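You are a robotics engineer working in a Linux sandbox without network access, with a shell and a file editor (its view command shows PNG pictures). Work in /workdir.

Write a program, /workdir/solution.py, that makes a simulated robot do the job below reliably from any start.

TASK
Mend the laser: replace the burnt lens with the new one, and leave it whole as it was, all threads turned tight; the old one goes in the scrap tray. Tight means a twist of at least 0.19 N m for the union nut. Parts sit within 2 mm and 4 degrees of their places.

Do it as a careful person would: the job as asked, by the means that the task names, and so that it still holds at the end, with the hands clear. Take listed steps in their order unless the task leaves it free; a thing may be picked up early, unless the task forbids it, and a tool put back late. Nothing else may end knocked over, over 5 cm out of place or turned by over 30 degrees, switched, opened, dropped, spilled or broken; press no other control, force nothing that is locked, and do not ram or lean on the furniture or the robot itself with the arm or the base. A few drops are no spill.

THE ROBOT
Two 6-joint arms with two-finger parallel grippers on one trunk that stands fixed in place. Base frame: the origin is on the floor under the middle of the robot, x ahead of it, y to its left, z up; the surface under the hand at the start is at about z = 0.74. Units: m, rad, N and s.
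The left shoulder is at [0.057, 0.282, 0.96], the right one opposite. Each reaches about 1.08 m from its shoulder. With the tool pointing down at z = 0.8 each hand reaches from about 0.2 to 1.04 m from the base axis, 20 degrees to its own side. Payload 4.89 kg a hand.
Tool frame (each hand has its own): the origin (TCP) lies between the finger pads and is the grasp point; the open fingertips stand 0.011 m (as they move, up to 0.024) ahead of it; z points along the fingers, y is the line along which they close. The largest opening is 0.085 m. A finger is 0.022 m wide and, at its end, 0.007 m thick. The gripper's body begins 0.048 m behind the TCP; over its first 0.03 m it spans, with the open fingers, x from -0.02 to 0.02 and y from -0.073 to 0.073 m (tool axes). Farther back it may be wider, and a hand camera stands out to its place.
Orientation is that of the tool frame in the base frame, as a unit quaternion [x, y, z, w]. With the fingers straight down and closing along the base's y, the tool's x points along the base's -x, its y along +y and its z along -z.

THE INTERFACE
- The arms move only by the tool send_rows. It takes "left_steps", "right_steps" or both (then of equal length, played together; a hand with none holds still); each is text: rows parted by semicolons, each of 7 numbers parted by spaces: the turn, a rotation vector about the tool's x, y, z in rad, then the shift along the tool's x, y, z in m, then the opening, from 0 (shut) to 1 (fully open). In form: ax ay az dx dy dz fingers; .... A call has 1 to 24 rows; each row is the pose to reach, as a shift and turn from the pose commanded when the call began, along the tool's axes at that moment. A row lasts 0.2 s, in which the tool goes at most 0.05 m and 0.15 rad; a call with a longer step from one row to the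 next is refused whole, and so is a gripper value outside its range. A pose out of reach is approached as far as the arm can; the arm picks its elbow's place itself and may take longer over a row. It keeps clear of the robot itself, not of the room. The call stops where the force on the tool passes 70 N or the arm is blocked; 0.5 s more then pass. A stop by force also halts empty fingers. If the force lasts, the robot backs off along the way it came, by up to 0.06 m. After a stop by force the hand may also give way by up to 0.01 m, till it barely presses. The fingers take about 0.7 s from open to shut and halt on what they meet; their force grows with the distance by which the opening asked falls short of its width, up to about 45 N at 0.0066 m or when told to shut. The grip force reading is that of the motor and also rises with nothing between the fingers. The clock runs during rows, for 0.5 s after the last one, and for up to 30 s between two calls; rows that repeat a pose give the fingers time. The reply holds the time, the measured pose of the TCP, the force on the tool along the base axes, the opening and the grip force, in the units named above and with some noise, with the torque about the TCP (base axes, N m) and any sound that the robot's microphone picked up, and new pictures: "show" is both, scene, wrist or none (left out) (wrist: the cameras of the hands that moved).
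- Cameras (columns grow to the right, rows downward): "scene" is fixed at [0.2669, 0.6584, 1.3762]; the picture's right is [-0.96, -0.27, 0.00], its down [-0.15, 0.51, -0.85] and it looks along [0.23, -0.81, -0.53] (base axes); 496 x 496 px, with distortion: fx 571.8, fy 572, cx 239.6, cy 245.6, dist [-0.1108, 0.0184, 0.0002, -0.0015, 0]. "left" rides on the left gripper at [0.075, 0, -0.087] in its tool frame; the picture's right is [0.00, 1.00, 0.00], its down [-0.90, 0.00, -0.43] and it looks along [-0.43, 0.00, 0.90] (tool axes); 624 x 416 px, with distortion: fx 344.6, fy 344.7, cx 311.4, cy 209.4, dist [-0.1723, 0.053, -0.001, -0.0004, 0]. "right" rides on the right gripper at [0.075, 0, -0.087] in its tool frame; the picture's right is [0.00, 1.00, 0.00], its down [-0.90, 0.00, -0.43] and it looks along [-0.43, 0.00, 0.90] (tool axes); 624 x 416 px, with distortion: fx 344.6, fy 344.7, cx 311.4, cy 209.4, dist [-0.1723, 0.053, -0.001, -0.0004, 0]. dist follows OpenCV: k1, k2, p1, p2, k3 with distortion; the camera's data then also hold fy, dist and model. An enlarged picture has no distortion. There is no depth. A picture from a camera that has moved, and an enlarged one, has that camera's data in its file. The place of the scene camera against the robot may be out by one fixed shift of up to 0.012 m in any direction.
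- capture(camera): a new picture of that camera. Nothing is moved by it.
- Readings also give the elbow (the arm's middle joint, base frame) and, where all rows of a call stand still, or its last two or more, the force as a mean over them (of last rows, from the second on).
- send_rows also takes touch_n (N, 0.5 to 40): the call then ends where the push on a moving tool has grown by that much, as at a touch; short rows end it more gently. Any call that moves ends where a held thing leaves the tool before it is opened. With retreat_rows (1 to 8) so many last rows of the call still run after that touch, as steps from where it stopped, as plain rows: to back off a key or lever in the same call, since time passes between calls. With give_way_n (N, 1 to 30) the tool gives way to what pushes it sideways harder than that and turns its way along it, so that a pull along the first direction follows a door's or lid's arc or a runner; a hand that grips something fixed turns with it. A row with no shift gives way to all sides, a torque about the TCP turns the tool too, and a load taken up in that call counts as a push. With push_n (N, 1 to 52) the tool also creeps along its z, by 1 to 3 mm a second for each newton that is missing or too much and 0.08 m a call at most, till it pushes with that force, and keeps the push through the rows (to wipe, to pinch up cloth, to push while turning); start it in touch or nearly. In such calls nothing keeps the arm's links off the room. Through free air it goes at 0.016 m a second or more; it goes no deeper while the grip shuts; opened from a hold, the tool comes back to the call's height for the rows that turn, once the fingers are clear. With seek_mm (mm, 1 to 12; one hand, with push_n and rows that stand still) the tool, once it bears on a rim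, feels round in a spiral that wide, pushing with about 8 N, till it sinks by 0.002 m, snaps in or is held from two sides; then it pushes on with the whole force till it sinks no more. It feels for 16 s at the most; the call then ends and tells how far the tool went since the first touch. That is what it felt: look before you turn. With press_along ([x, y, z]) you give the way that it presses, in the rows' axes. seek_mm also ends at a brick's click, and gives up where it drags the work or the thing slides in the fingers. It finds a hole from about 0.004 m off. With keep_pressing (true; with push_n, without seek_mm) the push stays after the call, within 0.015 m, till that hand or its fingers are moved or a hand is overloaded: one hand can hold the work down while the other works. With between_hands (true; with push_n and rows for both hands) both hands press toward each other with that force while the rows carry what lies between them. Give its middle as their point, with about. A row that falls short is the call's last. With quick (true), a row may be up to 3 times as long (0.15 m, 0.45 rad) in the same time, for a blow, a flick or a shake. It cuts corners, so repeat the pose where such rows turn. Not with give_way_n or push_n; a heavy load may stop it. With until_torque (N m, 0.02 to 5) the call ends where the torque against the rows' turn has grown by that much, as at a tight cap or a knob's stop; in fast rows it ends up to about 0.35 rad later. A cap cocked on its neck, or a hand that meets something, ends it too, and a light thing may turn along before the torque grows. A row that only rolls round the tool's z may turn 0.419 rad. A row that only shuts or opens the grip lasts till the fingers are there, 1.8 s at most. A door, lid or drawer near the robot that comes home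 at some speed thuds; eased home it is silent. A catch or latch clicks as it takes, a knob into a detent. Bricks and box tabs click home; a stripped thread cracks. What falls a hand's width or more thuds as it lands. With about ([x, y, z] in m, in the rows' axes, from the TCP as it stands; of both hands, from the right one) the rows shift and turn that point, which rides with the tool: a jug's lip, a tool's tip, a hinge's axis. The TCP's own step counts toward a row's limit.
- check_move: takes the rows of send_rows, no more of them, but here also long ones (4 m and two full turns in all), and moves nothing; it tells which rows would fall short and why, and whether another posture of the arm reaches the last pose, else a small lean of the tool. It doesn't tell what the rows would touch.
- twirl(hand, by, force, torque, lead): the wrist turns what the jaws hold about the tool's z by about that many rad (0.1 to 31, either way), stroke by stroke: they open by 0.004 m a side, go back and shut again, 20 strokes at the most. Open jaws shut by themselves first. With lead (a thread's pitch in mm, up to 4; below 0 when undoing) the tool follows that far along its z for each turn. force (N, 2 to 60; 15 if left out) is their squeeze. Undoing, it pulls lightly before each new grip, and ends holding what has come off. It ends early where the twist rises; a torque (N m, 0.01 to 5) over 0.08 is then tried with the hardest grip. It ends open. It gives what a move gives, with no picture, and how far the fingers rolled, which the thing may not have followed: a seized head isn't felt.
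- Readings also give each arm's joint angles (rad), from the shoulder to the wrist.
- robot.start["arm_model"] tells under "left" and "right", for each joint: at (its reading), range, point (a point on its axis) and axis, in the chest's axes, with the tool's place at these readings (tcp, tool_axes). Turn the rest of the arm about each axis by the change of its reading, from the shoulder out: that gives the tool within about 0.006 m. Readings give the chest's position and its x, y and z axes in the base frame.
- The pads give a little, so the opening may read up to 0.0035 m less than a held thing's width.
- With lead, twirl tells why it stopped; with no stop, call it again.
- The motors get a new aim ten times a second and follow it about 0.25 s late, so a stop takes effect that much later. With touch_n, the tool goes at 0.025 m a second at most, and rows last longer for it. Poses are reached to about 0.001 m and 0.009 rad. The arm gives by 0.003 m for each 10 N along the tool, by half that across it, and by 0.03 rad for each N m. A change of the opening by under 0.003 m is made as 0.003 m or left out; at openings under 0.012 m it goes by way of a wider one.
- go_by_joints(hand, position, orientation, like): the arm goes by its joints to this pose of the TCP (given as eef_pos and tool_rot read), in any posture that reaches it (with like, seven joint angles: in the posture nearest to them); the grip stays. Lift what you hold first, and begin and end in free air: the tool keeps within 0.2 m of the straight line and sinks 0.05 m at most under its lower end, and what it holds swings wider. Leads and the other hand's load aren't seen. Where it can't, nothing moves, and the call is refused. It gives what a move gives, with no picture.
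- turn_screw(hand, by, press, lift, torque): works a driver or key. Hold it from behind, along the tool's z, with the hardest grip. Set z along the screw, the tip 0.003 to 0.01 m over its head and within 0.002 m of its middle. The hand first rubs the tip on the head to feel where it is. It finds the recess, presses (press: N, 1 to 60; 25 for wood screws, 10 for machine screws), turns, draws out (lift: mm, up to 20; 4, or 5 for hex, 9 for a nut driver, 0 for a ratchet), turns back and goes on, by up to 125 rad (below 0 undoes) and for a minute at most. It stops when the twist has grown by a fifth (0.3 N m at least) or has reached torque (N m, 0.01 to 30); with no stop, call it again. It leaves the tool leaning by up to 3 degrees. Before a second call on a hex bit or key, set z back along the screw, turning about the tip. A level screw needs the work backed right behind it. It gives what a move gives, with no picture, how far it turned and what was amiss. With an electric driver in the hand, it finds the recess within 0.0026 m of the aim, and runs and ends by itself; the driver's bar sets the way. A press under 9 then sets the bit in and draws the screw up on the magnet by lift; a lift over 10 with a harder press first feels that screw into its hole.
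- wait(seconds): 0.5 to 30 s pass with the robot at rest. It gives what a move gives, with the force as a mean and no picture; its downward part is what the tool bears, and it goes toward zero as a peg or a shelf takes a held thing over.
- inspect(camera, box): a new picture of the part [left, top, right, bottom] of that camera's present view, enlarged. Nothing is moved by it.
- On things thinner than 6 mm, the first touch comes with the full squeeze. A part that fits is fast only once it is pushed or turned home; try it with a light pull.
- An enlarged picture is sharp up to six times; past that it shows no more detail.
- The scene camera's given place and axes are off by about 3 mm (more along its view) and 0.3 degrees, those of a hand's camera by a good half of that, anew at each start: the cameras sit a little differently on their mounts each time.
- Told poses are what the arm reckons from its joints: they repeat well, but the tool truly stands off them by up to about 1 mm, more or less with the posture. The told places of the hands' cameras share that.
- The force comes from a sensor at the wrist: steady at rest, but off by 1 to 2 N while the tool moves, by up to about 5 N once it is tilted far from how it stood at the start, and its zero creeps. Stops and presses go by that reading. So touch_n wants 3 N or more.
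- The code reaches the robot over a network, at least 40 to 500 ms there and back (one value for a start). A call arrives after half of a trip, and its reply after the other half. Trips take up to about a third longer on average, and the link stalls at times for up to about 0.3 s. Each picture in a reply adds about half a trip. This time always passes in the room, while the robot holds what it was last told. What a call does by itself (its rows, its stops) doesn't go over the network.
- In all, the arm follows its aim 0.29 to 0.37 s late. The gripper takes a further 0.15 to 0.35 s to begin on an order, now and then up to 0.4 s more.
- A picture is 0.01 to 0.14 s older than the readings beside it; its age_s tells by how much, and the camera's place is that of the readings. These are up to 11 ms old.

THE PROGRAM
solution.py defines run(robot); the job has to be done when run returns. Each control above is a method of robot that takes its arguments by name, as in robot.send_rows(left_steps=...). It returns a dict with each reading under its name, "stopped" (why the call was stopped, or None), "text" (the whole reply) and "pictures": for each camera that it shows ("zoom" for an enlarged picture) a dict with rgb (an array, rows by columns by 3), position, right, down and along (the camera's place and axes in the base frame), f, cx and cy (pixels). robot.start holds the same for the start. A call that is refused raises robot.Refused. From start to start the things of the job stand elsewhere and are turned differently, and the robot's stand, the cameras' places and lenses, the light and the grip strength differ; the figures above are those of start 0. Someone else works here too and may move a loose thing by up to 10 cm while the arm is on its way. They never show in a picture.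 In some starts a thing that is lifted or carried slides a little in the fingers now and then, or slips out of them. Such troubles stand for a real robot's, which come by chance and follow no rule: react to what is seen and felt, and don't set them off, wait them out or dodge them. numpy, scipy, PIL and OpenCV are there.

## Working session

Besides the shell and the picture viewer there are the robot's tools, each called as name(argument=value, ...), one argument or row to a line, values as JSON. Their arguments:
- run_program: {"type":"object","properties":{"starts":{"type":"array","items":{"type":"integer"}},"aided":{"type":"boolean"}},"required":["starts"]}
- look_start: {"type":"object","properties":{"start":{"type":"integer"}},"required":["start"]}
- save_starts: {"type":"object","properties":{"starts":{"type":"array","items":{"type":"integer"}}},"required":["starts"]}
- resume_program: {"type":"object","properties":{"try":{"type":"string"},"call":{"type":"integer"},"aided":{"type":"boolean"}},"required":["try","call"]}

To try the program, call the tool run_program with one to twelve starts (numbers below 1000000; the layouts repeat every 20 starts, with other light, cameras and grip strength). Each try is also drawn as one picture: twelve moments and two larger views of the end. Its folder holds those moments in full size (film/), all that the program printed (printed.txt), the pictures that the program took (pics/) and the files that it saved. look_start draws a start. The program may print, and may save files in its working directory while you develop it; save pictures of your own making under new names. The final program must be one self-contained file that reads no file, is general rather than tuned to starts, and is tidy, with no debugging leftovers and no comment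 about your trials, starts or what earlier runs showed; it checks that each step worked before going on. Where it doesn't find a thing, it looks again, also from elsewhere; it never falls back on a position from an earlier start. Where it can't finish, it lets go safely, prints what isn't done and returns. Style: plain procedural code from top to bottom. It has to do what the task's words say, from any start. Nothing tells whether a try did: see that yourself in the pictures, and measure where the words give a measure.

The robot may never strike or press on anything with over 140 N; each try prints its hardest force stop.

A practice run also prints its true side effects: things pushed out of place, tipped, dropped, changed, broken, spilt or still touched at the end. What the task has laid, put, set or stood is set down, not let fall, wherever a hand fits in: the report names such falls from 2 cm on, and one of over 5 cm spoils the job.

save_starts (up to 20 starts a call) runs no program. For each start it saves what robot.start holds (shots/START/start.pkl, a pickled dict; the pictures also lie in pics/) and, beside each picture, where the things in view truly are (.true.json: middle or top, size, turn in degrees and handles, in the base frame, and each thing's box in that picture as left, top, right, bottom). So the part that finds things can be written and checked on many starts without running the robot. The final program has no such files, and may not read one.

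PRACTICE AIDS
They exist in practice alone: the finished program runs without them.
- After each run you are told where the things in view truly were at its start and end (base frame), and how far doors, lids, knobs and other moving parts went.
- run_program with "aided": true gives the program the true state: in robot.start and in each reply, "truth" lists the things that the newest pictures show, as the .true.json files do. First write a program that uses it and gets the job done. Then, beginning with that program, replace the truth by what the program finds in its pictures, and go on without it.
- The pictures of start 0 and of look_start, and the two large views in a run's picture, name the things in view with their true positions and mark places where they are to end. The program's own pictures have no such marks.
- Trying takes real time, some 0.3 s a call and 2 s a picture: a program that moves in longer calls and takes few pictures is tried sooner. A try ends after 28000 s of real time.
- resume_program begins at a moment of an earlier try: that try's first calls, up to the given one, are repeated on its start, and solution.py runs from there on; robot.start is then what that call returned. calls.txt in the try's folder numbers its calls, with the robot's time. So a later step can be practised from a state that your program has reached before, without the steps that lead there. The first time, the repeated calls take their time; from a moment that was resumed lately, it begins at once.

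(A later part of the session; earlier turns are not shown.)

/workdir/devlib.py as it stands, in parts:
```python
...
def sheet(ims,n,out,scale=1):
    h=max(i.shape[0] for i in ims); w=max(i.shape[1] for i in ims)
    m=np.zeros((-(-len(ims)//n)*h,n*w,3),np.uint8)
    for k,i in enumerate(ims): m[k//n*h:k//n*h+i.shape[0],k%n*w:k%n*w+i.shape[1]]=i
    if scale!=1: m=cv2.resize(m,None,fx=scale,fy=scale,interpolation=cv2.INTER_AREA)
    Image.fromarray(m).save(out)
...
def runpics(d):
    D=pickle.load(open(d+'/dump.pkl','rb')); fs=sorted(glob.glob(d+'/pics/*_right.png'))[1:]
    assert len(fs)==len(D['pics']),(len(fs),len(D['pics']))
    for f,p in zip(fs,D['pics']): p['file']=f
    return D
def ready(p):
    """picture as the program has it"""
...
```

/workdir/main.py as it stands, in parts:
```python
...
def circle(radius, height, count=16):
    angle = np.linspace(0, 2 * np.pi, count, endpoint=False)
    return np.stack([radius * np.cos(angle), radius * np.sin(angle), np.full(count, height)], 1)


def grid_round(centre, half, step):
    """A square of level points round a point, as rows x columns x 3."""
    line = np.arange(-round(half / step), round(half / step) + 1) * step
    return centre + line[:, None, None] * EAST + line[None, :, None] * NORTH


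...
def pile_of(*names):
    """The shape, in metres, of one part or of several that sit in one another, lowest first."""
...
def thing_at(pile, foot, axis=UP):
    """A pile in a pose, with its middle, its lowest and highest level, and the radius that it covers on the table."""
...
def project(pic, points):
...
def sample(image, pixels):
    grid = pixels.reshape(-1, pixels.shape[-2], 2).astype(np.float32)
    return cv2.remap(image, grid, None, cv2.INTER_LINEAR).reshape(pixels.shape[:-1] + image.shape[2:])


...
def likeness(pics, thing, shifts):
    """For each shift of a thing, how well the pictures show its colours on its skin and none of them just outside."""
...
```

```bash
cd /workdir && sed -n 420,760p main.py
```

```text
    position = np.array(robot.start['left_eef_pos'], float)
    way = np.array([min(position[0], 0.45), max(position[1], 0.5), max(position[2], 1.12)]) - position
    shift = Rotation.from_quat(robot.start['left_tool_rot']).inv().apply(way)
    count = min(int(np.linalg.norm(way) / 0.04) + 1, 24)
    rows = [' '.join(f'{value:.4f}' for value in (0, 0, 0, *shift * (row + 1) / count, 1)) for row in range(count)]
    robot.send_rows(left_steps='; '.join(rows))


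# ---------------------------------------------------------------- room on the table

def known_things(job):
    """Middle, radius and top of the head and of the loose piles."""
    return [(job.head, 0.031, job.table + HEAD_HEIGHT)] + [(thing.middle, thing.radius, thing.high)
                                                           for thing in job.loose.values()]


def table_in_view(job, pic):
    """The cells of the table that a picture shows, with neither the hand nor a known thing before them."""
    seen = sample(pic['open'], project(pic, job.cells)) > 0.99
    sight = (pic['position'] - job.cells) / (pic['position'][2] - job.table)
    for middle, radius, top in known_things(job):
        for level in np.linspace(0.01, top - job.table, 8):
            seen &= np.linalg.norm((job.cells + level * sight - middle)[..., :2], axis=-1) > radius + 0.006
    return seen


def beyond_tray(job, points):
    """How far outside the scrap tray's rim points lie; negative inside."""
    centre, yaw = job.tray
    local = (points - centre) @ Rotation.from_euler('z', yaw).as_matrix()
    return (np.abs(local[..., :2]) - TRAY_HALF).max(-1)


def height_map(job):
    """How high things may stand over each cell. What is not known is taken to rise steeply from its outline."""
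    heights = np.where(job.wood, 0, np.minimum(0.005 + 1.5 * CELL * distance_transform_edt(~job.wood), 0.3))
    if job.tray is not None:
        outside = beyond_tray(job, job.cells)
        heights[outside < 0.015] = np.minimum(heights[outside < 0.015], TRAY_HEIGHT)
        heights[outside < 0] = TRAY_HEIGHT
        heights[outside < -0.008] = 0
    for middle, radius, top in known_things(job):
        heights[np.linalg.norm((job.cells - middle)[..., :2], axis=-1) < radius] = top - job.table
    return heights


def room(job, heights, poses, opening):
    """For each pose (position, yaw, lean), the least of the hand's gap to the things on the table and its spare reach."""
    half = opening / 2
    finger = [(0.006, half + 0.003, 0.016, 0.005), (-0.006, half + 0.003, 0.016, 0.005),
              (0, half + 0.009, -0.004, 0.012), (0, half + 0.016, -0.03, 0.016), (0, 0.05, -0.065, 0.02)]
    balls = np.array([(x, side * y, z, radius) for x, y, z, radius in finger for side in (-1, 1)]
                     + [(0, 0, -0.09, 0.042), (0, 0, -0.16, 0.05), (0, 0, -0.27, 0.12),
                        (0.075, 0, -0.087, 0.03), (0.045, 0, -0.1, 0.02)])
    distance = np.linalg.norm((job.cells - poses[0][0])[..., :2], axis=-1)
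    near = (heights > 0) & (distance < np.where(heights > 0.06, 0.35, 0.17))
    near &= (distance < 0.08) | (np.indices(near.shape) % 2 == 0).all(0)
    columns, tops = job.cells[near][:, :2], job.table + heights[near]
    gaps = []
    for position, yaw, lean in poses:
        centres = position + tool_turn(yaw, lean).apply(balls[:, :3])
        beside = np.linalg.norm(centres[:, None, :2] - columns, axis=-1)
        above = np.maximum(centres[:, 2:] - tops, 0)
        gaps.append((np.hypot(beside, above) - balls[:, 3:]).min(initial=spare_reach(job, position, yaw, lean)))
    return np.array(gaps)


def roomiest(job, poses, gaps, bonus=0.0):
    """The pose with enough room and the least turning from where the hand is, and its room."""
    turning = np.array([0.001 * abs(yaw - job.yaw) + 0.01 * abs(lean) for _, yaw, lean in poses])
    best = np.argmax(np.minimum(gaps, 0.02) - turning + bonus * (gaps > 0.003))
    return poses[best], gaps[best]


def parking_pose(job, lean):
    """A place on bare table near the head, and a yaw, with room for the held pile and for the hand."""
    heights = height_map(job)
    free = (CELL * distance_transform_edt((heights == 0) & job.wood))[::3, ::3].ravel()
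    places = job.cells[::3, ::3].reshape(-1, 3)
    distance = np.linalg.norm((places - job.shoulder)[:, :2], axis=1)
    merit = (np.minimum(free, 0.07) - 0.1 * np.linalg.norm(places - job.head, axis=1)
             - 0.3 * np.maximum(distance - 0.8, 0) - (distance > 0.88))
    merit[free < job.held.radius + 0.008] = -np.inf
    # A toppled pile needs room for the hand to lean either way.
    leans = [lean] if load_at(job, job.position, job.turn).upright else [-MOST_LEAN, MOST_LEAN]
    choices = []
    while len(choices) < 3 * len(leans) ** 2 and merit.max() > -0.5:
        place = places[merit.argmax()]
        options = [[(position_for(job, place, yaw, lean), yaw, tilt) for yaw in job.yaw + YAWS] for tilt in leans]
        gaps = np.min([room(job, heights, poses, job.width + 0.014) for poses in options], 0)
        (_, yaw, _), gap = roomiest(job, options[0], gaps)
        choices.append((merit.max() + 2 * min(gap, 0.02), len(choices), place, yaw, gap))
        merit[np.linalg.norm(places - place, axis=1) < 0.04] = -np.inf
    choices = [choice for choice in choices if choice[-1] > 0]
    if not choices:
        raise Stuck('there is no free place on the table to park a part')
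    return max(choices)[2:4]


# ---------------------------------------------------------------- finding things

def find_head(job):
    """Search the table from above for the black nut round the copper cone, and confirm it from straight over it."""
    whole = pile_of('nut', 'outer cone')
    move(job, [*job.aim[:2], max(job.aim[2], 1.1)])
    for view in ([0.5, 0], [0.68, 0], [0.35, 0], [0.55, -0.25], [0.5, 0.2]):
        move(job, [*view, 1.12], 0.0, 0.0)
        guess = thing_at(whole, np.array([*view, job.table + whole.seat]))
        shifts = grid_round(np.zeros(3), 0.33, 0.004).reshape(-1, 3)
        score = likeness([take_picture(job)], guess, shifts)
        if score.max() > 0.5:
            guess = thing_at(whole, guess.foot + shifts[score.argmax()])
            move(job, within_reach(job, np.array([*guess.foot[:2], 1.06])), 0.0, 0.0)
            thing = recognise([take_picture(job)], [guess], 0.03)
            if thing and thing.upright:
                return np.array([*thing.foot[:2], job.table])
    raise Stuck('the laser head was not found')


def measure_head(job):
    """Fix the head's axis, the table's height and the camera's mounting error, and map the table round the head."""
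    job.cells = grid_round(job.head, 0.4, CELL)
    job.wood = np.zeros(job.cells.shape[:2], bool)
    feet, terms = [], []
    for yaw in (0.0, 1.5, 3.0, STROKE_YAWS[0]):
        travel(job, job.head + 0.22 * UP, yaw)
        thing = fit_rims([take_picture(job)], on_seat(job, 'nut', 'outer cone'), [0.005 * EAST, 0.005 * NORTH])[0]
        feet.append(thing.foot[:2])
        terms.append(np.hstack([np.eye(2), job.turn.as_matrix()[:2, :2]]))
    # The mounting error turns with the hand and the head does not.
    job.head[:2] = np.linalg.lstsq(np.vstack(terms), np.hstack(feet), rcond=None)[0][:2]

    top = np.array([*job.head[:2], on_seat(job, 'nut').high + 0.022])
    set_fingers(job, 0.041)
    move(job, top + 0.012 * UP, STROKE_YAWS[0], 0.0)
    if not move(job, top - 0.012 * UP, step=0.001, touch_n=4):
        raise Stuck('the nut was not felt where it was seen')
    job.table += job.position[2] - top[2]
    job.head[2] = job.cells[..., 2] = job.table
    move(job, job.aim + 0.006 * UP)

    nut = on_seat(job, 'nut')
    set_fingers(job, FULL_OPENING)
    move(job, grip_position(nut, job.yaw, 0.0), step=0.005, touch_n=5)
    job.camera_error = job.turn.inv().apply(nut.foot - fit_rims([take_picture(job)], nut, 0.005 * np.eye(3))[0].foot)


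def on_seat(job, *names):
    """These parts as they are when fitted to the head."""
    return thing_at(pile_of(*names), job.head + pile_of(*names).seat * UP)


def look_over(job, point, level):
    """Two pictures of a point from different sides, from a level or from as much higher as things round it need."""
    set_fingers(job, FULL_OPENING)
    heights = height_map(job)
    heights[np.linalg.norm((job.cells - point)[..., :2], axis=-1) < 0.035] = 0
    for rise in (0, 0.04, 0.08, 0.14, 0.22):
        position = within_reach(job, np.array([*point[:2], level + rise]))
        yaws = job.yaw + YAWS
        gaps = room(job, heights, [(position, yaw, 0.0) for yaw in yaws], FULL_OPENING)
        sweeps = [(first, last) for first in range(len(yaws)) for last in (first - 5, first + 5) if 0 <= last < len(yaws)]
        sweeps = [yaws[[first, last]] for first, last in sweeps if gaps[min(first, last):][:6].min() > 0.01]
        if sweeps:
            first, last = min(sweeps, key=lambda sweep: abs(sweep[0] - job.yaw) + 0.1 * abs(sweep[1]))
            if np.linalg.norm((job.aim - position)[:2]) > 0.01 or abs(job.lean) + abs(first - job.yaw) > 0.1:
                travel(job, position, first)
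            pics = []
            for yaw in (first, last):
                move(job, position, yaw, 0.0)
                pics.append(take_picture(job))
            return pics
    return []


def search_views(job):
    """Poses from which the whole work area round the head is seen."""
    views = [(0, 0, 0.0), (-0.1, 0.1, 1.5), (-0.1, -0.1, -1.5), (-0.05, 0, 3.0), (-0.05, 0.2, 0.0), (-0.05, -0.2, 0.0)]
    return [(within_reach(job, job.head + [x, y, 0.33]), yaw) for x, y, yaw in views]


def blobs(job, pic, names):
    """The likeliest places in a picture with a spot of a part's colour and about its size, as (name, place)."""
    places = job.cells[table_in_view(job, pic)]
    found = []
    for name in names:
        radius, colour = pile_of(name).radius, PARTS[name]['colour']
        score = (share(pic, colour, circle(0.7 * radius, radius), places)
                 * (1 - share(pic, colour, circle(1.9 * radius, radius), places)) ** 2)
        while score.max(initial=0) > 0.3:
            place = places[score.argmax()]
            found.append((score.max() - np.linalg.norm(place - job.head), name, place))
            score[np.linalg.norm(places - place, axis=1) < 2 * radius] = 0
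    return [entry[1:] for entry in sorted(found, key=lambda entry: -entry[0])]


def locate(job, names):
    """Find the loose pile that begins with the first of these parts, however it rests. The others may be in it."""
    spots = [(names[0], job.loose[names[0]].middle)] if names[0] in job.loose else []
    job.loose = {name: thing for name, thing in job.loose.items() if name not in names}
    missing, seen_to = set(names), []
    for view in [None] + search_views(job) * 2:
        if view:
            travel(job, *view)
            spots = blobs(job, take_picture(job), [name for name in names if name in missing])
        spots = [(name, place) for name, place in spots
                 if sum(name == other and np.linalg.norm(place - near) < 0.03 for other, near in seen_to) < 1]
        for name, place in spots[:3]:
            if name not in missing:
                continue
            runs = [names[first:last + 1] for last in range(len(names)) for first in range(last + 1)]
            guesses = [guess for run in runs if missing.issuperset(run)
                       for guess in resting_poses(pile_of(*run), np.array([*place[:2], job.table]))]
            pics = look_over(job, place, job.table + 0.12)
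            thing = recognise(pics, guesses, 0.024) if pics else None
            if thing is None:
                seen_to += [(name, place)] if view else []
                continue
            job.loose[thing.pile.names[0]] = thing
            missing -= set(thing.pile.names)
            if names[0] not in missing:
                return thing
    raise Stuck(f'the {names[0]} was not found')


def find_on_head(job, names):
    """Look at the head. Returns the pile there that begins with the first of these parts, or None."""
    guesses = [on_seat(job, *names[:count + 1]) for count in range(len(names))]
    pics = look_over(job, job.head, guesses[-1].high + 0.045)
    return recognise(pics, guesses, 0.009)


def spot_tray(job, pic):
    """The centre and the yaw of the scrap tray in this picture, or None."""
    edge = np.array([(side, along) for side in (-1, 1) for along in np.linspace(-1, 1, 7)])
    outline = np.vstack([edge, edge[:, ::-1]])

    def best(places, yaws, margin):
        found = []
        for yaw in yaws:
            middle, inside, outside = (
                share(pic, 'yellow', Rotation.from_euler('z', yaw).apply(np.c_[outline * half, np.zeros(len(outline))]),
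                      places + TRAY_HEIGHT * UP) for half in (0.6 * TRAY_HALF, TRAY_HALF - margin, TRAY_HALF + margin))
            score = middle * inside * (1 - outside)
            found.append((score.max(), yaw, places[score > score.max() - 0.02].mean(0)))
        return max(found)

    places = job.cells[::2, ::2].reshape(-1, 3)
    places = places[share(pic, 'yellow', circle(0.035, TRAY_HEIGHT), places) > 0.4]
    score, yaw, centre = best(places, np.arange(0, np.pi, 0.26), 0.012) if len(places) else (0, 0, None)
    if score < 0.45:
        return None
    _, yaw, centre = best(grid_round(centre, 0.016, 0.002).reshape(-1, 3), yaw + np.linspace(-0.3, 0.3, 13), 0.004)
    return centre, yaw


def locate_tray(job):
    """Find the scrap tray, first where it was last seen, and leave the hand over it."""
    views = search_views(job)
    for _ in range(15):
        aim = job.tray
        if aim is not None:
            travel(job, within_reach(job, aim[0] + 0.01 * EAST + 0.17 * UP), 0.0)
        elif views:
            travel(job, *views.pop(0))
        else:
            break
        job.tray = spot_tray(job, take_picture(job))
        if aim is not None and job.tray is not None and np.linalg.norm(job.tray[0] - aim[0]) < 0.02:
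            return
    raise Stuck('the scrap tray was not found')


# ---------------------------------------------------------------- taking and putting

def grip_position(thing, yaw, lean):
    """Where the TCP goes to grip a pile; the fingers' lowest corners stay just over what the pile rests on."""
    turn = tool_turn(yaw, lean)
    by_its_ends = abs(turn.apply(NORTH) @ thing.axis) > 0.7
    point = thing.middle if by_its_ends else thing.foot + thing.pile.grip * thing.axis
    lowest = thing.low + 0.0025 + 0.0095 * np.cos(lean) + 0.011 * abs(np.sin(lean))
    return np.array([*point[:2], max(point[2], lowest)]) - turn.apply(0.0125 * UP)


def righting_lean(axis, lean):
    """The lean at which to put down a pile that is held at a lean, with an axis in the tool's frame.

    The pile is stood upright, or turned by a quarter toward it, if the hand can swing that far; else it stays as it is.
    """
    needed = np.arctan2(-axis[0], -axis[2])
    possible = np.clip(needed, -MOST_LEAN, MOST_LEAN)
    return possible if abs(possible - lean) > min(abs(needed - lean), 1.4) - 0.1 else lean


def choose_grip(job, thing):
    """The yaw and lean, and the width to close on, that give the hand room and let it right a toppled pile."""
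    heights = height_map(job)
    offset = job.cells - thing.middle
    along = np.clip(offset @ thing.axis * (abs(thing.axis[2]) < 0.7), -thing.pile.height / 2, thing.pile.height / 2)
    heights[np.linalg.norm((offset - along[..., None] * thing.axis)[..., :2], axis=-1) < thing.pile.radius + 0.01] = 0
    heading = np.arctan2(thing.axis[1], thing.axis[0])
    kinds = [(2 * thing.pile.radius, job.yaw + YAWS if abs(thing.axis[2]) == 1 else heading + np.pi * np.arange(-2, 3))]
    if thing.pile.names == ('nut',) and abs(thing.axis[2]) < 0.3:
        kinds.append((thing.pile.height, heading + np.pi * np.arange(-1.5, 2)))
    choices = []
    for width, yaws in kinds:
        poses = [(grip_position(thing, yaw, lean), yaw, lean) for yaw in yaws for lean in MOST_LEAN * np.linspace(-1, 1, 5)]
        swings = [abs(righting_lean(tool_turn(yaw, lean).inv().apply(thing.axis), lean) - lean) for _, yaw, lean in poses]
        gaps = room(job, heights, poses, min(width + 0.018, FULL_OPENING))
        (_, yaw, lean), gap = roomiest(job, poses, gaps, 0.03 * np.array(swings) * (width == kinds[0][0]))
        choices.append((min(gap, 0.003), -width, yaw, lean))
    _, width, yaw, lean = max(choices)
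    return yaw, lean, -width


def close_on(job, thing, width):
    """Shut the fingers on a pile and check that it is between them."""
    set_fingers(job, 0.0)
    if abs(job.width - width) > 0.004:
        raise Slipped
    back = job.turn.inv()
    middle, axis = back.apply(thing.middle - job.position) * [1, 0, 1], back.apply(thing.axis)
    job.held = thing_at(thing.pile, middle - axis * thing.pile.height / 2, axis)


def reach_for(job, thing, yaw, lean, width):
    """Bring the open fingers round a pile, feeling for anything in the way. Returns it as it was seen from close by."""
    set_fingers(job, width + 0.018)
    position = grip_position(thing, yaw, lean)
    back = tool_turn(yaw, lean).apply(-UP) * (thing.high + 0.032 - position[2]) / np.cos(lean)
    travel(job, position + back, yaw, lean)
    if thing.pile.names[0] in job.loose:
        thing, agreement = fit_rims([take_picture(job)], thing, [0.004 * EAST, 0.004 * NORTH])
        if agreement < 0.08:
            raise Slipped
        position = grip_position(thing, yaw, lean)
    move(job, position + 0.9 * back, yaw, lean)
    if move(job, position, step=0.005, touch_n=5):
        raise Slipped
    return thing
```

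```bash
cd /workdir && sed -n 760,1060p main.py
```

```text
def look_at_load(job):
    """Measure where the held pile sits in the fingers. A change of tilt is believed only when it is plain."""
    x, y, z = job.turn.as_matrix().T
    pics = [take_picture(job)]
    load = load_at(job, job.position, job.turn)
    for span in (0.004, 0.01):
        shifts = [span * x, 0.002 * y, span * z]
        thing, agreement = fit_rims(pics, load, shifts)
        tilted, tilted_agreement = fit_rims(pics, load, shifts, [20 * span * y])
        if tilted_agreement > agreement and tilted.axis @ load.axis < np.cos(0.0006 / load.pile.height):
            thing, agreement = tilted, tilted_agreement
        if agreement > 0.1:
            back = job.turn.inv()
            job.held = thing_at(load.pile, back.apply(thing.foot - job.position) * [1, 0, 1], back.apply(thing.axis))
            return True
    return False


def lift(job, rise):
    """Raise the pile that was just gripped. If an upright one does not come along as it should, lower it again."""
    start, gripped = job.aim, job.held
    upright = load_at(job, job.position, job.turn).upright
    move(job, start + rise * UP, step=0.008)
    if upright and (not look_at_load(job) or np.linalg.norm(job.held.foot - gripped.foot) > 0.4 * gripped.pile.grip):
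        move(job, start, step=0.002, touch_n=4)
        raise Slipped


def take(job, thing):
    """Pick a pile up from the table or from the head."""
    yaw, lean, width = choose_grip(job, thing)
    close_on(job, reach_for(job, thing, yaw, lean, width), width)
    lift(job, 0.016 if thing.pile.names[0] in job.loose else job.table + thing.pile.clear + 0.012 - thing.low)
    job.loose.pop(thing.pile.names[0], None)


def position_for(job, place, yaw, lean):
    """The TCP's position at which the held pile is over a place, with the lowest of pile and fingers level with it."""
    load = load_at(job, np.zeros(3), tool_turn(yaw, lean))
    return place - [*load.middle[:2], min(load.low, -0.022 * np.cos(lean) - 0.011 * abs(np.sin(lean)))]


def let_go(job):
    """Open the fingers gently, a little at first, and draw them straight up."""
    width, rise = job.width, load_at(job, job.position, job.turn).high + 0.03 - job.position[2]
    job.held = None
    for gap in (0.004, 0.014):
        set_fingers(job, width + gap)
    move(job, job.aim + rise * UP, step=0.015)


def set_down(job, place, yaw, lean):
    """Set the held pile down on the table or in the tray. Returns False, still holding it, if something is beneath."""
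    travel(job, position_for(job, place + 0.03 * UP, yaw, lean), yaw, lean)
    if load_at(job, job.position, job.turn).upright:
        look_at_load(job)
    for level, step in ((0.006, 0.004), (-0.014, 0.001)):
        if move(job, position_for(job, place + level * UP, yaw, lean), step=step, touch_n=4):
            break
    if job.position[2] > position_for(job, place, yaw, lean)[2] + 0.009:
        return False
    job.loose[job.held.pile.names[0]] = load_at(job, job.position, job.turn)
    let_go(job)
    return True


def park(job):
    """Set the held pile down on free table, as nearly upright as the hand can turn it."""
    lean = righting_lean(job.held.axis, job.lean)
    for _ in range(3):
        place, yaw = parking_pose(job, lean)
        if set_down(job, place, yaw, lean):
            return
        job.wood[np.linalg.norm(job.cells - place, axis=-1) < 0.04] = False
    raise Stuck('a part could not be set down on the table')


def resting_level(job, pile):
    """The height of a pile's foot when it is put on the head; the nut then rests on top of its thread."""
    return job.table + pile.seat + (THREAD_LENGTH if pile.names[0] == 'nut' else 0)


def seat_on_head(job):
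    """Lower the held pile onto the head till it bears on its seat. Returns whether it got there."""
    def pose(nudge, level):
        lean = righting_lean(job.held.axis, job.lean)
        return position_for(job, np.array([*job.head[:2], level]) + nudge, yaw, lean), yaw, lean

    yaw = np.clip(job.yaw, STROKE_YAWS[0], 3.0)
    seat, above = resting_level(job, job.held.pile), job.table + job.held.pile.clear + 0.012
    travel(job, *pose(0, above))
    for nudge in [0, 0, *circle(0.002, 0, 6)]:
        look_at_load(job)
        move(job, *pose(nudge, above))
        touched = (move(job, *pose(nudge, seat + 0.006), step=0.004, touch_n=4)
                   or move(job, *pose(nudge, seat - 0.005), step=0.001, touch_n=4))
        level = load_at(job, job.position, job.turn).foot[2]
        if not touched or level < seat + 0.002:
            return touched
        above = level + 0.005
        move(job, job.aim + 0.005 * UP)
    return False


def recover(job):
    """After a slip or a missed grip, open the fingers, rise clear and map the table anew."""
    job.held = None
    set_fingers(job, max(job.opening, job.width + 0.004))
    set_fingers(job, max(job.opening, 0.07))
    travel(job, *search_views(job)[0])
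    take_picture(job)


# ---------------------------------------------------------------- the thread

def comes_free(job):
    """Pull lightly on the nut. If the thread still holds it, go back."""
    before = job.position[2]
    send(job, [[0, 0, 0, 0, 0, -0.002], [0, 0, 0, 0, 0, -0.004], [0, 0, 0, 0, 0, -0.004]])
    if job.position[2] > before + 0.0025:
        return True
    send(job, [[0, 0, 0, 0, 0, 0.004]])
    return False


def nut_at(job, level):
    """The nut on its thread, with its foot as near to a level as the thread allows."""
    nut = on_seat(job, 'nut')
    return thing_at(nut.pile, nut.foot + np.clip(level - nut.foot[2], 0, THREAD_LENGTH) * UP)


def unscrew(job, level):
    """Undo the nut, whose foot is at this level, by half turns till it comes free, and lift it off."""
    nut = nut_at(job, level)
    width = 2 * nut.pile.radius
    reach_for(job, nut, STROKE_YAWS[0], 0.0, width)
    for _ in range(14):
        close_on(job, nut, width)
        roll(job, np.pi, PITCH / 2)
        nut = nut_at(job, nut.foot[2] + PITCH / 2)
        if nut.foot[2] > resting_level(job, nut.pile) - 0.001 and comes_free(job):
            lift(job, job.table + nut.pile.clear + 0.012 - load_at(job, job.position, job.turn).low)
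            return
        job.held = None
        set_fingers(job, width + 0.014)
        roll(job, -np.pi)
    raise Stuck('the nut does not come off its thread')


def tighten(job, zero):
    """Build up the last twist in small steps and read it at rest, as the wrist relaxes after a stop."""
    for _ in range(6):
        if job.twist - zero > TIGHT or roll(job, -0.09, step=0.004, until_torque=TIGHT + 0.05 + zero - job.twist):
            break
    for _ in range(20):
        if job.twist - zero > TIGHT:
            return True
        roll(job, -0.005)
    return False


def screw_on(job):
    """Run the nut that rests on its thread down by half turns and tighten it. Returns the twist reached."""
    nut = nut_at(job, np.inf)
    width = 2 * nut.pile.radius
    reach_for(job, nut, STROKE_YAWS[1], 0.0, width)
    for _ in range(14):
        zero = job.twist
        try:
            close_on(job, nut, width)
            send(job, [[0, 0, 0, 0, 0, 0.001]])
            if roll(job, -np.pi, -PITCH / 2, step=0.14, until_torque=0.12) and tighten(job, zero):
                twist = job.twist - zero
                let_go(job)
                return twist
            nut = nut_at(job, nut.foot[2] - PITCH / 2)
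        except Slipped:
            pass
        job.held = None
        set_fingers(job, width + 0.014)
        roll(job, STROKE_YAWS[1] - job.yaw)
        move(job, grip_position(nut, job.yaw, 0.0), STROKE_YAWS[1], 0.0)
    raise Stuck('the nut does not get tight')


# ---------------------------------------------------------------- the steps

def take_off(job, names):
    """Take these parts off the head and park them."""
    thing = on_seat(job, *names)
    for _ in range(TRIES):
        try:
            if names == ('nut',):
                unscrew(job, thing.foot[2])
            else:
                take(job, thing)
            park(job)
        except Slipped:
            recover(job)
        thing = find_on_head(job, names)
        if thing is None:
            return
    raise Stuck(f'the {names[0]} could not be taken off')


def is_in_tray(job, thing):
    return beyond_tray(job, thing.middle) < -0.005 and thing.low < job.table + 0.012


def scrap_burnt_lens(job):
    """Take the burnt lens from the head, or from wherever it has got to, and set it down in the scrap tray."""
    names = ('burnt lens',)
    thing = find_on_head(job, names) or locate(job, names)
    for _ in range(TRIES):
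        try:
            take(job, thing)
            for _ in range(3):
                locate_tray(job)
                place = job.tray[0] + TRAY_FLOOR * UP
                poses = [(position_for(job, place, yaw, lean), yaw, lean)
                         for yaw in job.yaw + YAWS for lean in MOST_LEAN * np.linspace(-1, 1, 5)]
                if set_down(job, place, *roomiest(job, poses, room(job, height_map(job), poses, job.width + 0.014))[0][1:]):
                    break
            else:
                raise Stuck('the burnt lens could not be set down in the scrap tray')
            thing = locate(job, names)
            if is_in_tray(job, thing):
                return
        except Slipped:
            recover(job)
            thing = find_on_head(job, names) or locate(job, names)
    if not is_in_tray(job, thing):
        raise Stuck('the burnt lens could not be brought to the scrap tray')


def put_on(job, names):
    """Fetch these parts from the table and seat them on the head, lowest first."""
    askew = None
    for _ in range(TRIES + 3 * len(names)):
        try:
            thing = askew or locate(job, names)
            askew = None
            take(job, thing)
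            if not (thing.upright and seat_on_head(job)):
                park(job)
                continue
            let_go(job)
        except Slipped:
            recover(job)
        thing = find_on_head(job, names)
        if thing is None:
            continue
        if np.linalg.norm((thing.foot - job.head)[:2]) > 0.0018 or thing.foot[2] > resting_level(job, thing.pile) + 0.002:
            askew = thing
        else:
            names = names[len(thing.pile.names):]
            if not names:
                return
    raise Stuck(f'the {names[0]} could not be seated')


def withdraw(job):
    """Set down whatever is still held, and take the open hand up and away from the head."""
    if job.held:
        try:
            park(job)
        except (Stuck, Slipped, job.robot.Refused):
            move(job, [*job.aim[:2], job.table], step=0.004, touch_n=4)
    job.held = None
    set_fingers(job, max(job.opening, job.width + 0.014))
    move(job, [*job.aim[:2], max(job.aim[2], job.table + 0.3)], step=0.025)


def run(robot):
    job = SimpleNamespace(robot=robot, opening=FULL_OPENING, held=None, camera_error=np.zeros(3), table=0.74,
                          head=None, tray=None, loose={}, cells=None, wood=None,
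                          shoulder=np.array(robot.start['chest position']) + [0.06, -0.42, 0])
    note_readings(job, robot.start)
    set_aim(job, job.position, job.turn)
    try:
        park_left_arm(robot)
        job.head = find_head(job)
        measure_head(job)
        locate(job, ('new lens',))
        locate_tray(job)
        take_off(job, ('nut',))
        take_off(job, STACK)
        scrap_burnt_lens(job)
        put_on(job, ('new lens',))
        put_on(job, STACK)
        put_on(job, ('nut',))
        twist = screw_on(job)
        nut = find_on_head(job, ('nut',))
        if nut is None or nut.foot[2] > job.table + nut.pile.seat + 0.002:
            raise Stuck('the nut is tight but not down on its seat')
        print(f'Done: the new lens is in, the nut is tight ({twist:.2f} N m) and the burnt lens is in the scrap tray.')
    except (Stuck, Slipped, robot.Refused) as trouble:
        print(f'Not finished: {trouble}')
    withdraw(job)
```

```bash
cd /workdir && cat dev.py summ.py drop.py lg.sh devlib.py t3.py; grep -n "def find_head" -A45 v/main_v2.py
```

```text
"""development wrapper: logs calls, fits and truth; the program itself is main.py"""
import sys, time, pickle, functools, importlib, traceback, numpy as np
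sys.path.insert(0,'/workdir')
import main as M
np.set_printoptions(precision=4,suppress=True,linewidth=250)
LOG=[]; S={'n':0,'clock':0,'truth':{},'pics':[], 'depth':0}
def log(*a):
    with open('log.txt','a') as f: f.write('  '*S['depth']+' '.join(str(x) for x in a)+'\n')
NAMES={'union nut':'nut','outer cone':'cone','inner cone':'inner','powder ring':'powder','seal ring':'seal','new lens':'new','burnt lens':'burnt','scrap tray':'tray'}
class Spy:
    Refused=Exception
    def __init__(s,r): s.r=r; s.start=r.start; s.Refused=r.Refused; s.truth(r.start)
    def truth(s,r):
        t=r.get('truth') or []
        if isinstance(t,dict): t=t.get('things',[])
        out=[]
        for o in t:
            if o['name'] in NAMES and 'centre' in o:
                c=o.get('centre',o.get('top')); v=(round(c[0]*1000),round(c[1]*1000),round(o['foot_top_z'][0]*1000) if 'foot_top_z' in o else c[2],o.get('tilt'))
                if S['truth'].get(o['name'])!=v: out.append('%s%s'%(NAMES[o['name']],v))
                S['truth'][o['name']]=v
        if out: log('TRUTH',*out)
    def __getattr__(s,name):
        fn=getattr(s.r,name)
        def call(**kw):
            r=fn(**kw); S['n']+=1; S['clock']=r.get('clock',0)
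            ex=[l for l in r['text'].split('\n') if not l.startswith(('left_','right_','chest','clock')) and 'joints allow' not in l and 'pics/' not in l and l.strip()]
            opts={k:v for k,v in kw.items() if 'steps' not in k}; rows=kw.get('right_steps','')
            if 'right_eef_pos' in r:
                log('#%d t%.1f'%(S['n'],S['clock']),name[:4],opts or '','n%d'%len(rows.split(';')) if rows else '','p',np.round(np.array(r['right_eef_pos'])*1000,1),'F',r['right_ft_force'],'Tz',r['right_wrist_torque'][2],'w',r['right_width'],'g',r['right_grasp_force'],'|'.join(ex)[:230])
            else: log('#%d'%S['n'],name,'|'.join(ex)[:300])
            s.truth(r); return r
        return call
def short(x):
    if isinstance(x,np.ndarray): return str(np.round(x*1000,1)) if x.size<=3 else 'arr'
    if isinstance(x,(tuple,list)): return '('+', '.join(short(v) for v in x)+')'
    if isinstance(x,dict): return '{}'
    if isinstance(x,(float,np.floating)): return '%.3f'%x
    if hasattr(x,'robot'): return ''
    return str(x)
def trace(name,head=True,after=None):
    if not hasattr(M,name): return
    fn=getattr(M,name)
    @functools.wraps(fn)
    def w(*a,**k):
        if head: log('>>',name,*[short(x) for x in a]); S['depth']+=1
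        t=time.process_time()
        try: r=fn(*a,**k)
        except Exception as e:
            if head: S['depth']-=1
            log('!!',name,type(e).__name__,e); raise
        if head: S['depth']-=1
        if r is not None or after or not head: log('<<',name,short(r),after(*a) if after else '','cpu%.1f'%(time.process_time()-t))
        return r
    setattr(M,name,w)
def setup():
    importlib.reload(M)
    for n in ('find_head','locate_part','locate_tray','pose_on_head','take_from_table','take_from_head','set_down','seat_on_head','unscrew','screw_on','recover','take_off','put_on','let_go')+EXTRA: trace(n)
    trace('measure_head',after=lambda j:'head %s table %.4f cam %s'%(short(j.head),j.table,short(j.camera_error)))
    trace('look_at_load',False,after=lambda j:'foot %s tilt %.1f'%(short(j.held_foot),np.degrees(np.arctan2(-j.held_axis[0],-j.held_axis[2]))))
    for n in ('fit_rims','spot_part','spot_tray','parking_place','best_yaw'): 
        if n!='best_yaw': trace(n,False)
    tp=M.take_picture
    def take(job,*a,**k):
        p=tp(job,*a,**k); S['job']=job; S['pics'].append(dict(n=S['n'],cam=job.camera_error.copy(),truth=dict(S['truth']),held=job.held,position=job.position.copy(),quat=job.turn.as_quat(),width=job.width)); return p
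    M.take_picture=take
EXTRA=('lift',)
def run(robot):
    setup()
    try: M.run(Spy(robot))
    except Exception: log(traceback.format_exc()); print(traceback.format_exc()[-600:])
    job=S.get('job')
    pickle.dump(dict(pics=S['pics'],job={k:v for k,v in vars(job).items() if k!='robot'} if job else None),open('dump.pkl','wb'))
import sys,re,glob,pickle,numpy as np
from devlib import truth0
np.set_printoptions(precision=1,suppress=True,linewidth=200)
for d in sorted(sum([glob.glob('runs/%s*'%a) for a in sys.argv[1:]],[]),key=lambda d:(d[:8],int(d.split('start')[1]))):
    L=open(d+'/log.txt').read(); s=int(d.split('start')[1]); T=truth0(s)
    m=re.search(r'head \[(.*?)\] table (\S+) cam \[(.*?)\]',L)
    e=np.array(m[1].split(),float)[:2]-np.array(T['union nut']['centre'][:2])*1000 if m and 'union nut' in T else None
    F=np.array([[float(v) for v in f.split(',')] for f in re.findall(r' F \[(.*?)\]',L)])
    q=[float(x) for x in re.findall(r'fit_rims .*, (\d\.\d+)\)',L)]
    loads=re.findall(r'look_at_load (\w+) foot \[(.*?)\] tilt (\S+)',L)
    ev=[re.sub(r' +',' ',l.strip())[:110] for l in L.split('\n') if re.search(r'!!|heard|left the|reach,|Traceback|False|blocked|force on the tool passed',l)]
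    print(d[5:],'dhead',e,'z',m and m[2],'cam',m and ' '.join(m[3].split()),'Fmax %.0f'%np.linalg.norm(F,axis=1).max(),'qmin %.2f'%min(q+[1]),'tw',re.findall(r'screw_on (\d\S+)',L),'calls',len(F),'loads',' '.join('%s/%s/%s'%(l[1].split()[0],l[1].split()[2],l[2]) for l in loads))
    for x in ev[:8]: print('      ',x)
"""experiment: drop the stack while carrying it, then take pictures of the scatter"""
import sys,os,pickle,numpy as np
sys.path.insert(0,'/workdir')
import dev, main as M
from main import UP
class Done(Exception): pass
def run(robot):
    start=int(os.getcwd().split('start')[-1]); rng=np.random.default_rng(start)
    dev.setup(); full={}
    old=dev.Spy.truth
    def truth(s,r):
        old(s,r); t=r.get('truth') or []
        if isinstance(t,dict): t=t.get('things',[])
        for o in t:
            if o['name'] in dev.NAMES and 'centre' in o: full[o['name']]=o
    dev.Spy.truth=truth
    sd=M.set_down
    def set_down(job,foot,yaw):
        if job.held!='stack': return sd(job,foot,yaw)
        p,_,_=M.pose_for(job,foot+0.02*UP,yaw); mode=start%3
        if mode==2:
            M.move(job,[*p[:2],job.aim[2]]); goal=p; k=int(rng.integers(1,3))
        else: goal=np.array([*p[:2],job.aim[2]]); k=int(rng.integers(2,5))
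        d=job.aim_turn.inv().apply(goal-job.aim); n=5
        rows=['0 0 0 %f %f %f %f'%(*(d*(i+1)/n),0 if i<k-1 else 0.0485/0.085) for i in range(n)]
        job.held=None; job.opening=0.0485
        r=job.robot.send_rows(right_steps=';'.join(rows)); M.note_readings(job,r); M.set_aim(job,job.position,job.turn)
        job.robot.wait(seconds=3); M.set_fingers(job,0.085); job.head_top=0.9
        for v in M.search_views(job)[:4]: M.travel(job,*v); M.take_picture(job)
        done=[]
        for n in ('seal ring','powder ring','inner cone','outer cone'):
            c=np.array(full[n]['centre'])
            if any(np.linalg.norm((c-q)[:2])<0.02 for q in done): continue
            done.append(c)
            for y in (0,1.5):
                M.travel(job,M.within_reach(job,np.array([c[0],c[1],0.90])),y); M.take_picture(job)
        pickle.dump(full,open('full.pkl','wb'))
        raise M.Stuck('experiment over')
    M.set_down=set_down
    M.run(dev.Spy(robot)); job=dev.S['job']
    pickle.dump(dict(pics=dev.S['pics'],job={k:v for k,v in vars(job).items() if k!='robot'}),open('dump.pkl','wb'))
#!/bin/bash
# lg.sh run from to  (call numbers)
awk -v a=$2 -v b=$3 '{ if (match($0,/#[0-9]+ /)) n=substr($0,RSTART+1,RLENGTH-2)+0; if (n>=a && n<=b) print }' runs/$1/log.txt | sed 's/tray([^)]*None) tray([^)]*)//; s/send //; s/  */ /g; s/(right hand): //; s/, \[ 0. 0. 1000.\]//; s/ cpu[0-9.]*//; s/the force on the tool changed by as much as was asked.*/TOUCH/' | grep -v -e 'TRUTH *$' -e 'capture taken' | cut -c1-${4:-170}
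import json, glob, pickle, numpy as np, cv2
from PIL import Image
def load(f):
    d=json.load(open(f[:-4]+'.json')); d={k:(np.array(v,float) if isinstance(v,list) else v) for k,v in d.items()}
    d['rgb']=np.array(Image.open(f).convert('RGB')); d['file']=f; return d
def truth0(s):
    T={}
    for f in glob.glob(f'/workdir/shots/{s%20}/pics/*.true.json'):
        for o in json.load(open(f))['things']: T[o['name']]=o
    return T
def sheet(ims,n,out,scale=1):
    h=max(i.shape[0] for i in ims); w=max(i.shape[1] for i in ims)
    m=np.zeros((-(-len(ims)//n)*h,n*w,3),np.uint8)
    for k,i in enumerate(ims): m[k//n*h:k//n*h+i.shape[0],k%n*w:k%n*w+i.shape[1]]=i
    if scale!=1: m=cv2.resize(m,None,fx=scale,fy=scale,interpolation=cv2.INTER_AREA)
    Image.fromarray(m).save(out)
def toolframe(p):
    a=np.arctan2(.43,.9); 
    x=-np.cos(a)*p['down']-np.sin(a)*p['along']; z=-np.sin(a)*p['down']+np.cos(a)*p['along']; y=p['right']
    return p['position']-.075*x+.087*z,np.stack([x,y,z],1)
def overlay(pic,part,foot,axis,half=None,scale=None,size=380,txt=''):
    import vis
    pts,uv,seen=vis.rims_in_sight(pic,part,foot,axis)
    c=(uv.reshape(-1,2).min(0)+uv.reshape(-1,2).max(0))/2; half=half or np.ptp(uv.reshape(-1,2),axis=0).max()*.6; k=size/2/half
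    M=np.array([[k,0,size/2-k*c[0]],[0,k,size/2-k*c[1]]])
    im=cv2.warpAffine((255*(pic['rgb']/255.)**0.7).astype(np.uint8),M,(size,size),flags=cv2.INTER_CUBIC)
    for q in uv[:,::2][seen[:,::2]]: cv2.circle(im,tuple(np.rint((M@[*q,1])*8).astype(int)),6,(0,255,0),-1,cv2.LINE_AA,3)
    cv2.putText(im,txt,(3,14),0,.45,(0,0,255),1,cv2.LINE_AA)
    return im
def runpics(d):
    D=pickle.load(open(d+'/dump.pkl','rb')); fs=sorted(glob.glob(d+'/pics/*_right.png'))[1:]
    assert len(fs)==len(D['pics']),(len(fs),len(D['pics']))
    for f,p in zip(fs,D['pics']): p['file']=f
    return D
def ready(p):
    """picture as the program has it"""
    import main as M
    from scipy.spatial.transform import Rotation as R
    q=load(p['file']); q['position']=q['position']+R.from_quat(p['quat']).apply(p['cam']); q.update(M.colour_maps(q['rgb']))
    half=p['width']/2-0.004; t=R.from_quat(p['quat'])
    (l,top),(r,_)=M.project(q,p['position']+t.apply([[0.016,-half,0.024],[0.016,half,0.024]]))
    q['open']=np.ones(q['rgb'].shape[:2],np.float32); q['open'][int(top):,:int(l)]=q['open'][int(top):,int(r):]=0
    q['tcp']=p['position']; q['gradient']=M.gradients(q['rgb']); return q
def crop(pic,c,half=0.036,size=300):
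    import main as M
    uv=M.project(pic,np.array([c]))[0]; k=size/2/(half*pic['f']/((c-pic['position'])@pic['along']))
    A=np.array([[k,0,size/2-k*uv[0]],[0,k,size/2-k*uv[1]]])
    return cv2.warpAffine(pic['rgb'],A,(size,size),flags=cv2.INTER_CUBIC),A
# regression of the new fits on the logged normal runs
import pickle,glob,re,sys
import main as M
from devlib import *
from scipy.spatial.transform import Rotation as R
np.set_printoptions(precision=1,suppress=True,linewidth=200)
UP=M.UP
for d in sorted(glob.glob('runs/019*')):
    D=runpics(d); J=D['job']; ps=D['pics']; head=J['head']; tb=J['table']
    k=[i for i,p in enumerate(ps) if abs(p['position'][2]-0.96)<0.004][:4]
    w=M.pile_of('nut','outer cone'); feet=[];terms=[];ag=[]
    p=ready(ps[0]); g=M.thing_at(w,np.array([.5,0,.804])); sh=M.grid_round(np.zeros(3),0.33,0.004).reshape(-1,3); sc=M.likeness([p],g,sh)
    far=np.linalg.norm((g.foot+sh-head)[:,:2],axis=1)>0.03
    r=M.recognise([ready(ps[k[0]-1])],[M.thing_at(w,head+[.006,-.005,.064])],0.03)
    for i in k:
        t,a=M.fit_rims([ready(ps[i])],M.thing_at(w,np.array([*head[:2]+.001,.804])),[.005*M.EAST,.005*M.NORTH]); feet.append(t.foot[:2]); ag.append(a); terms.append(np.hstack([np.eye(2),R.from_quat(ps[i]['quat']).as_matrix()[:2,:2]]))
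    h=np.linalg.lstsq(np.vstack(terms),np.hstack(feet),rcond=None)[0][:2]
    nut=M.thing_at(M.pile_of('nut'),head+.064*UP); q=ps[k[-1]+1]; t,a=M.fit_rims([ready(q)],nut,.005*np.eye(3)); cam=R.from_quat(q['quat']).inv().apply(nut.foot-t.foot)
    loads=[]
    for q in ps:
        if q['held'] and q['position'][2]<0.97 and not(q['held']=='burnt lens' and q['position'][2]>0.89):
            pile=M.pile_of(*(M.STACK if q['held']=='stack' else (q['held'],))); T=R.from_quat(q['quat']); x,y,z=T.as_matrix().T
            f=q['position']+T.apply([0,0,0.058 if q['held']=='nut' else .0245]); t,a2=M.fit_rims([ready(q)],M.thing_at(pile,f),[.004*x,.002*y,.004*z]); e=T.inv().apply(t.foot-q['position'])*1000
            loads.append('%.1f/%.1f/%d'%(e[0],e[2],a2*100))
    print(d[-2:],'find %.2f/%.2f'%(sc[~far].max(),sc[far].max()),r and (r.foot-head)*1000,'dh',(h-head[:2])*1000,'a%.2f'%min(ag),'dcam',(cam-J['camera_error'])*1000,*loads[1::2])
395:def find_head(job):
396-    """Search the table from above for the black nut round the copper cone, and confirm it from straight over it."""
397-    patches = ring_patches(WHOLE_HEAD)
398-    move(job, [*job.aim[:2], max(job.aim[2], 1.1)])
399-    for view in ([0.5, 0], [0.68, 0], [0.35, 0], [0.55, -0.25], [0.5, 0.2]):
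400-        move(job, [*view, 1.12], 0.0, 0.0)
401-        places = grid_round(np.array([*view, job.table + WHOLE_HEAD['seat']]), 0.33, 0.004).reshape(-1, 3)
402-        score = match(take_picture(job), patches, places)
403-        if score.max() < 0.3:
404-            continue
405-        foot = places[score.argmax()]
406-        move(job, within_reach(job, np.array([*foot[:2], 1.06])), 0.0, 0.0)
407-        pic = take_picture(job)
408-        places = grid_round(foot, 0.04, 0.002).reshape(-1, 3)
409-        score = match(pic, patches, places)
410-        foot, _, agreement = fit_rims([pic], WHOLE_HEAD, places[score.argmax()], UP, [0.004 * EAST, 0.004 * NORTH])
411-        if score.max() > 0.5 and agreement > 0.06:
412-            return np.array([*foot[:2], job.table])
413-    raise Stuck('the laser head was not found')
414-
415-
416-def measure_head(job):
417-    """Fix the head's axis, the table's height and the camera's mounting error. Returns the pictures taken."""
418-    job.cells = grid_round(job.head, 0.35, CELL)
419-    job.wood = np.zeros(job.cells.shape[:2], bool)
420-    seat = WHOLE_HEAD['seat'] * UP
421-    pics, feet, terms = [], [], []
422-    for yaw in (0.0, 1.5, 3.0, STROKE_YAWS[0]):
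423-        travel(job, job.head + 0.22 * UP, yaw)
424-        pics.append(take_picture(job))
425-        feet.append(fit_rims(pics[-1:], WHOLE_HEAD, job.head + seat, UP, [0.005 * EAST, 0.005 * NORTH])[0][:2])
426-        terms.append(np.hstack([np.eye(2), job.turn.as_matrix()[:2, :2]]))
427-    # The mounting error turns with the hand and the head does not.
428-    job.head[:2] = np.linalg.lstsq(np.vstack(terms), np.hstack(feet), rcond=None)[0][:2]
429-
430-    top = job.head + seat + (PARTS['nut']['height'] + 0.022) * UP
431-    set_fingers(job, 0.041)
432-    move(job, top + 0.012 * UP, STROKE_YAWS[0], 0.0)
433-    if not move(job, top - 0.012 * UP, step=0.001, touch_n=4):
434-        raise Stuck('the nut was not felt where it was seen')
435-    rise = job.position[2] - top[2]
436-    job.table += rise
437-    job.head_top += rise
438-    job.head[2] = job.cells[..., 2] = job.table
439-    move(job, job.aim + 0.006 * UP)
440-
```

```bash
cd /workdir && cat > t4.py <<'EOF'
import glob
import main as M
from devlib import *
ims=[]
for s in (45,48):
    d=glob.glob('runs/019_start%d'%s)[0]; D=runpics(d); head=D['job']['head']
    p=ready(D['pics'][0]); w=M.pile_of('nut','outer cone'); g=M.thing_at(w,np.array([.5,0,.804])); sh=M.grid_round(np.zeros(3),0.33,0.004).reshape(-1,3); sc=M.likeness([p],g,sh)
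    im=p['rgb'].copy()
    for c,col in ((g.foot+sh[sc.argmax()],(255,0,0)),(head+.064*M.UP,(0,255,0))):
        for pts,_ in w.skin:
            for q in M.project(p,c+pts): cv2.circle(im,tuple(q.astype(int)),0,col,-1)
    ims+=[im,np.dstack([p['copper'],p['dark'],p['wood']*.4]).clip(0,1).__mul__(255).astype(np.uint8)]
sheet(ims,2,'a.png')
EOF
python3 t4.py
```

```text
(no output)
```

View /workdir/a.png

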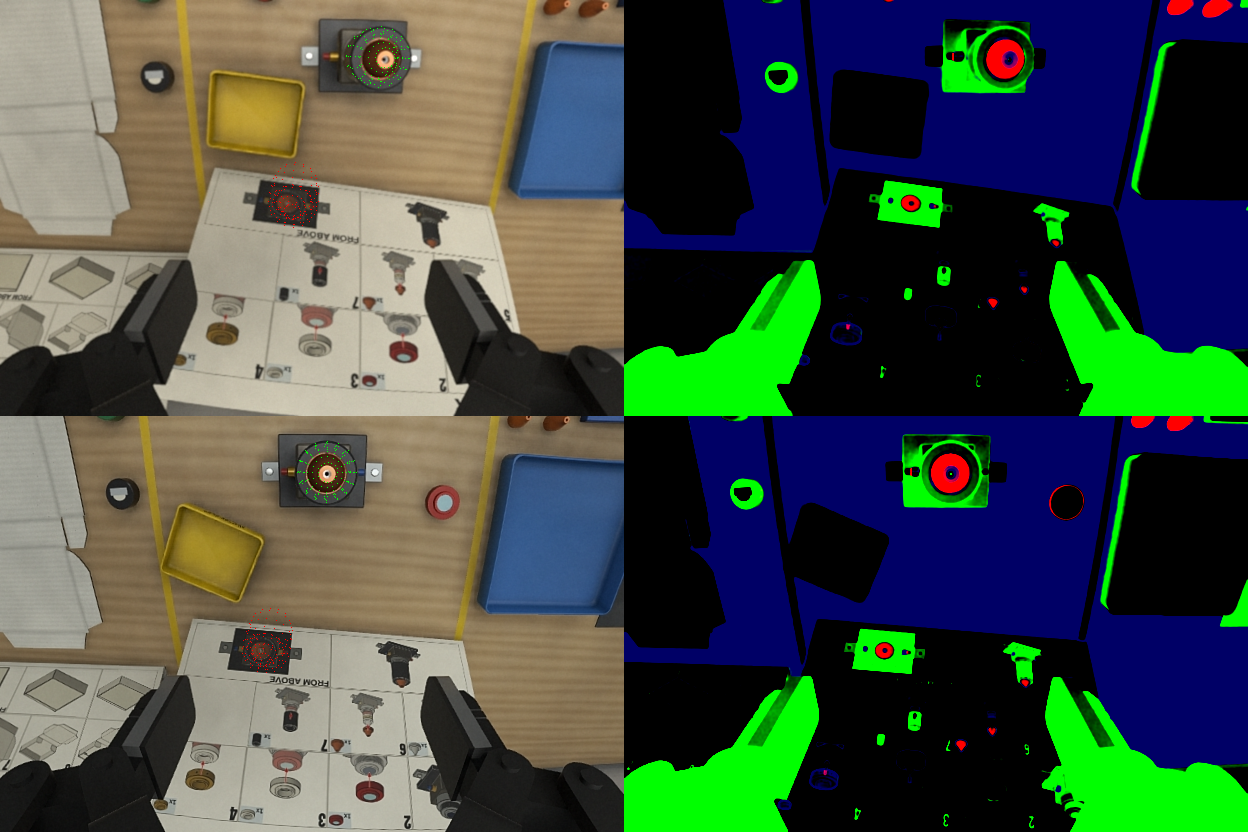

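```bash
cd /workdir && cat > t5.py <<'EOF'
import glob
import main as M
from devlib import *
np.set_printoptions(precision=2,suppress=True,linewidth=200)
nut=M.pile_of('nut')
for d in sorted(glob.glob('runs/019*')+glob.glob('runs/018*')):
    try: D=runpics(d)
    except Exception as e: continue
    head=D['job']['head']; out=[]
    for q in D['pics'][:6]:
        p=ready(q); rgb=p['rgb']
        image = cv2.GaussianBlur(rgb.astype(np.float32) / 255, (0, 0), 0.8)
        hue, sat, val = cv2.split(cv2.cvtColor(image, cv2.COLOR_RGB2HSV))
        woody = (hue > 12) & (hue < 60) & (sat > 0.2) & (sat < 0.6) & (val > 0.25)
        ref=np.median(image[woody], axis=0)
        hue, sat, val = cv2.split(cv2.cvtColor(image * (np.float32([0.7, 0.56, 0.4]) / ref), cv2.COLOR_RGB2HSV))
        px=M.project(p,head+.064*M.UP+M.circle(.023,.070,32)[None])
        v=M.sample(val,px)[0]; s=M.sample(sat,px)[0]
        out.append('%.2f/%.2f/%.2f'%(np.median(v),v.max(),np.median(s*v)))
    print(d[5:],*out)
EOF
python3 t5.py
```

```text
019_start33 0.30/0.37/0.04 0.22/0.25/0.02 0.18/0.22/0.01 0.25/0.31/0.02 0.26/0.31/0.02 0.18/0.22/0.01
019_start40 0.32/0.49/0.03 0.22/0.26/0.02 0.16/0.20/0.01 0.27/0.30/0.03 0.27/0.33/0.03 0.16/0.20/0.01
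019_start41 0.26/0.28/0.02 0.21/0.28/0.02 0.16/0.22/0.01 0.27/0.32/0.02 0.25/0.31/0.02 0.17/0.23/0.01
019_start42 0.31/0.35/0.03 0.22/0.29/0.02 0.17/0.26/0.01 0.29/0.35/0.03 0.27/0.30/0.02 0.19/0.24/0.01
019_start43 0.27/0.31/0.02 0.22/0.28/0.02 0.18/0.24/0.01 0.27/0.32/0.03 0.29/0.35/0.03 0.18/0.24/0.01
019_start44 0.24/0.27/0.01 0.22/0.28/0.01 0.17/0.24/0.01 0.26/0.32/0.02 0.28/0.35/0.02 0.19/0.25/0.01
019_start45 0.40/0.42/0.03 0.22/0.28/0.01 0.17/0.24/0.01 0.25/0.30/0.02 0.28/0.33/0.03 0.18/0.23/0.01
019_start46 0.27/0.30/0.02 0.22/0.27/0.01 0.17/0.24/0.01 0.28/0.34/0.03 0.27/0.31/0.03 0.19/0.24/0.01
019_start47 0.26/0.53/0.06 0.28/0.31/0.03 0.18/0.29/0.02 0.32/0.39/0.04 0.29/0.32/0.03 0.21/0.28/0.02
019_start48 0.39/0.42/0.03 0.21/0.28/0.01 0.17/0.24/0.01 0.27/0.32/0.02 0.28/0.34/0.02 0.17/0.23/0.01
019_start49 0.35/0.39/0.03 0.23/0.28/0.02 0.17/0.25/0.01 0.27/0.32/0.02 0.27/0.34/0.03 0.17/0.24/0.01
019_start50 0.22/0.24/0.01 0.21/0.25/0.01 0.18/0.23/0.01 0.27/0.32/0.02 0.27/0.34/0.02 0.18/0.25/0.01
```

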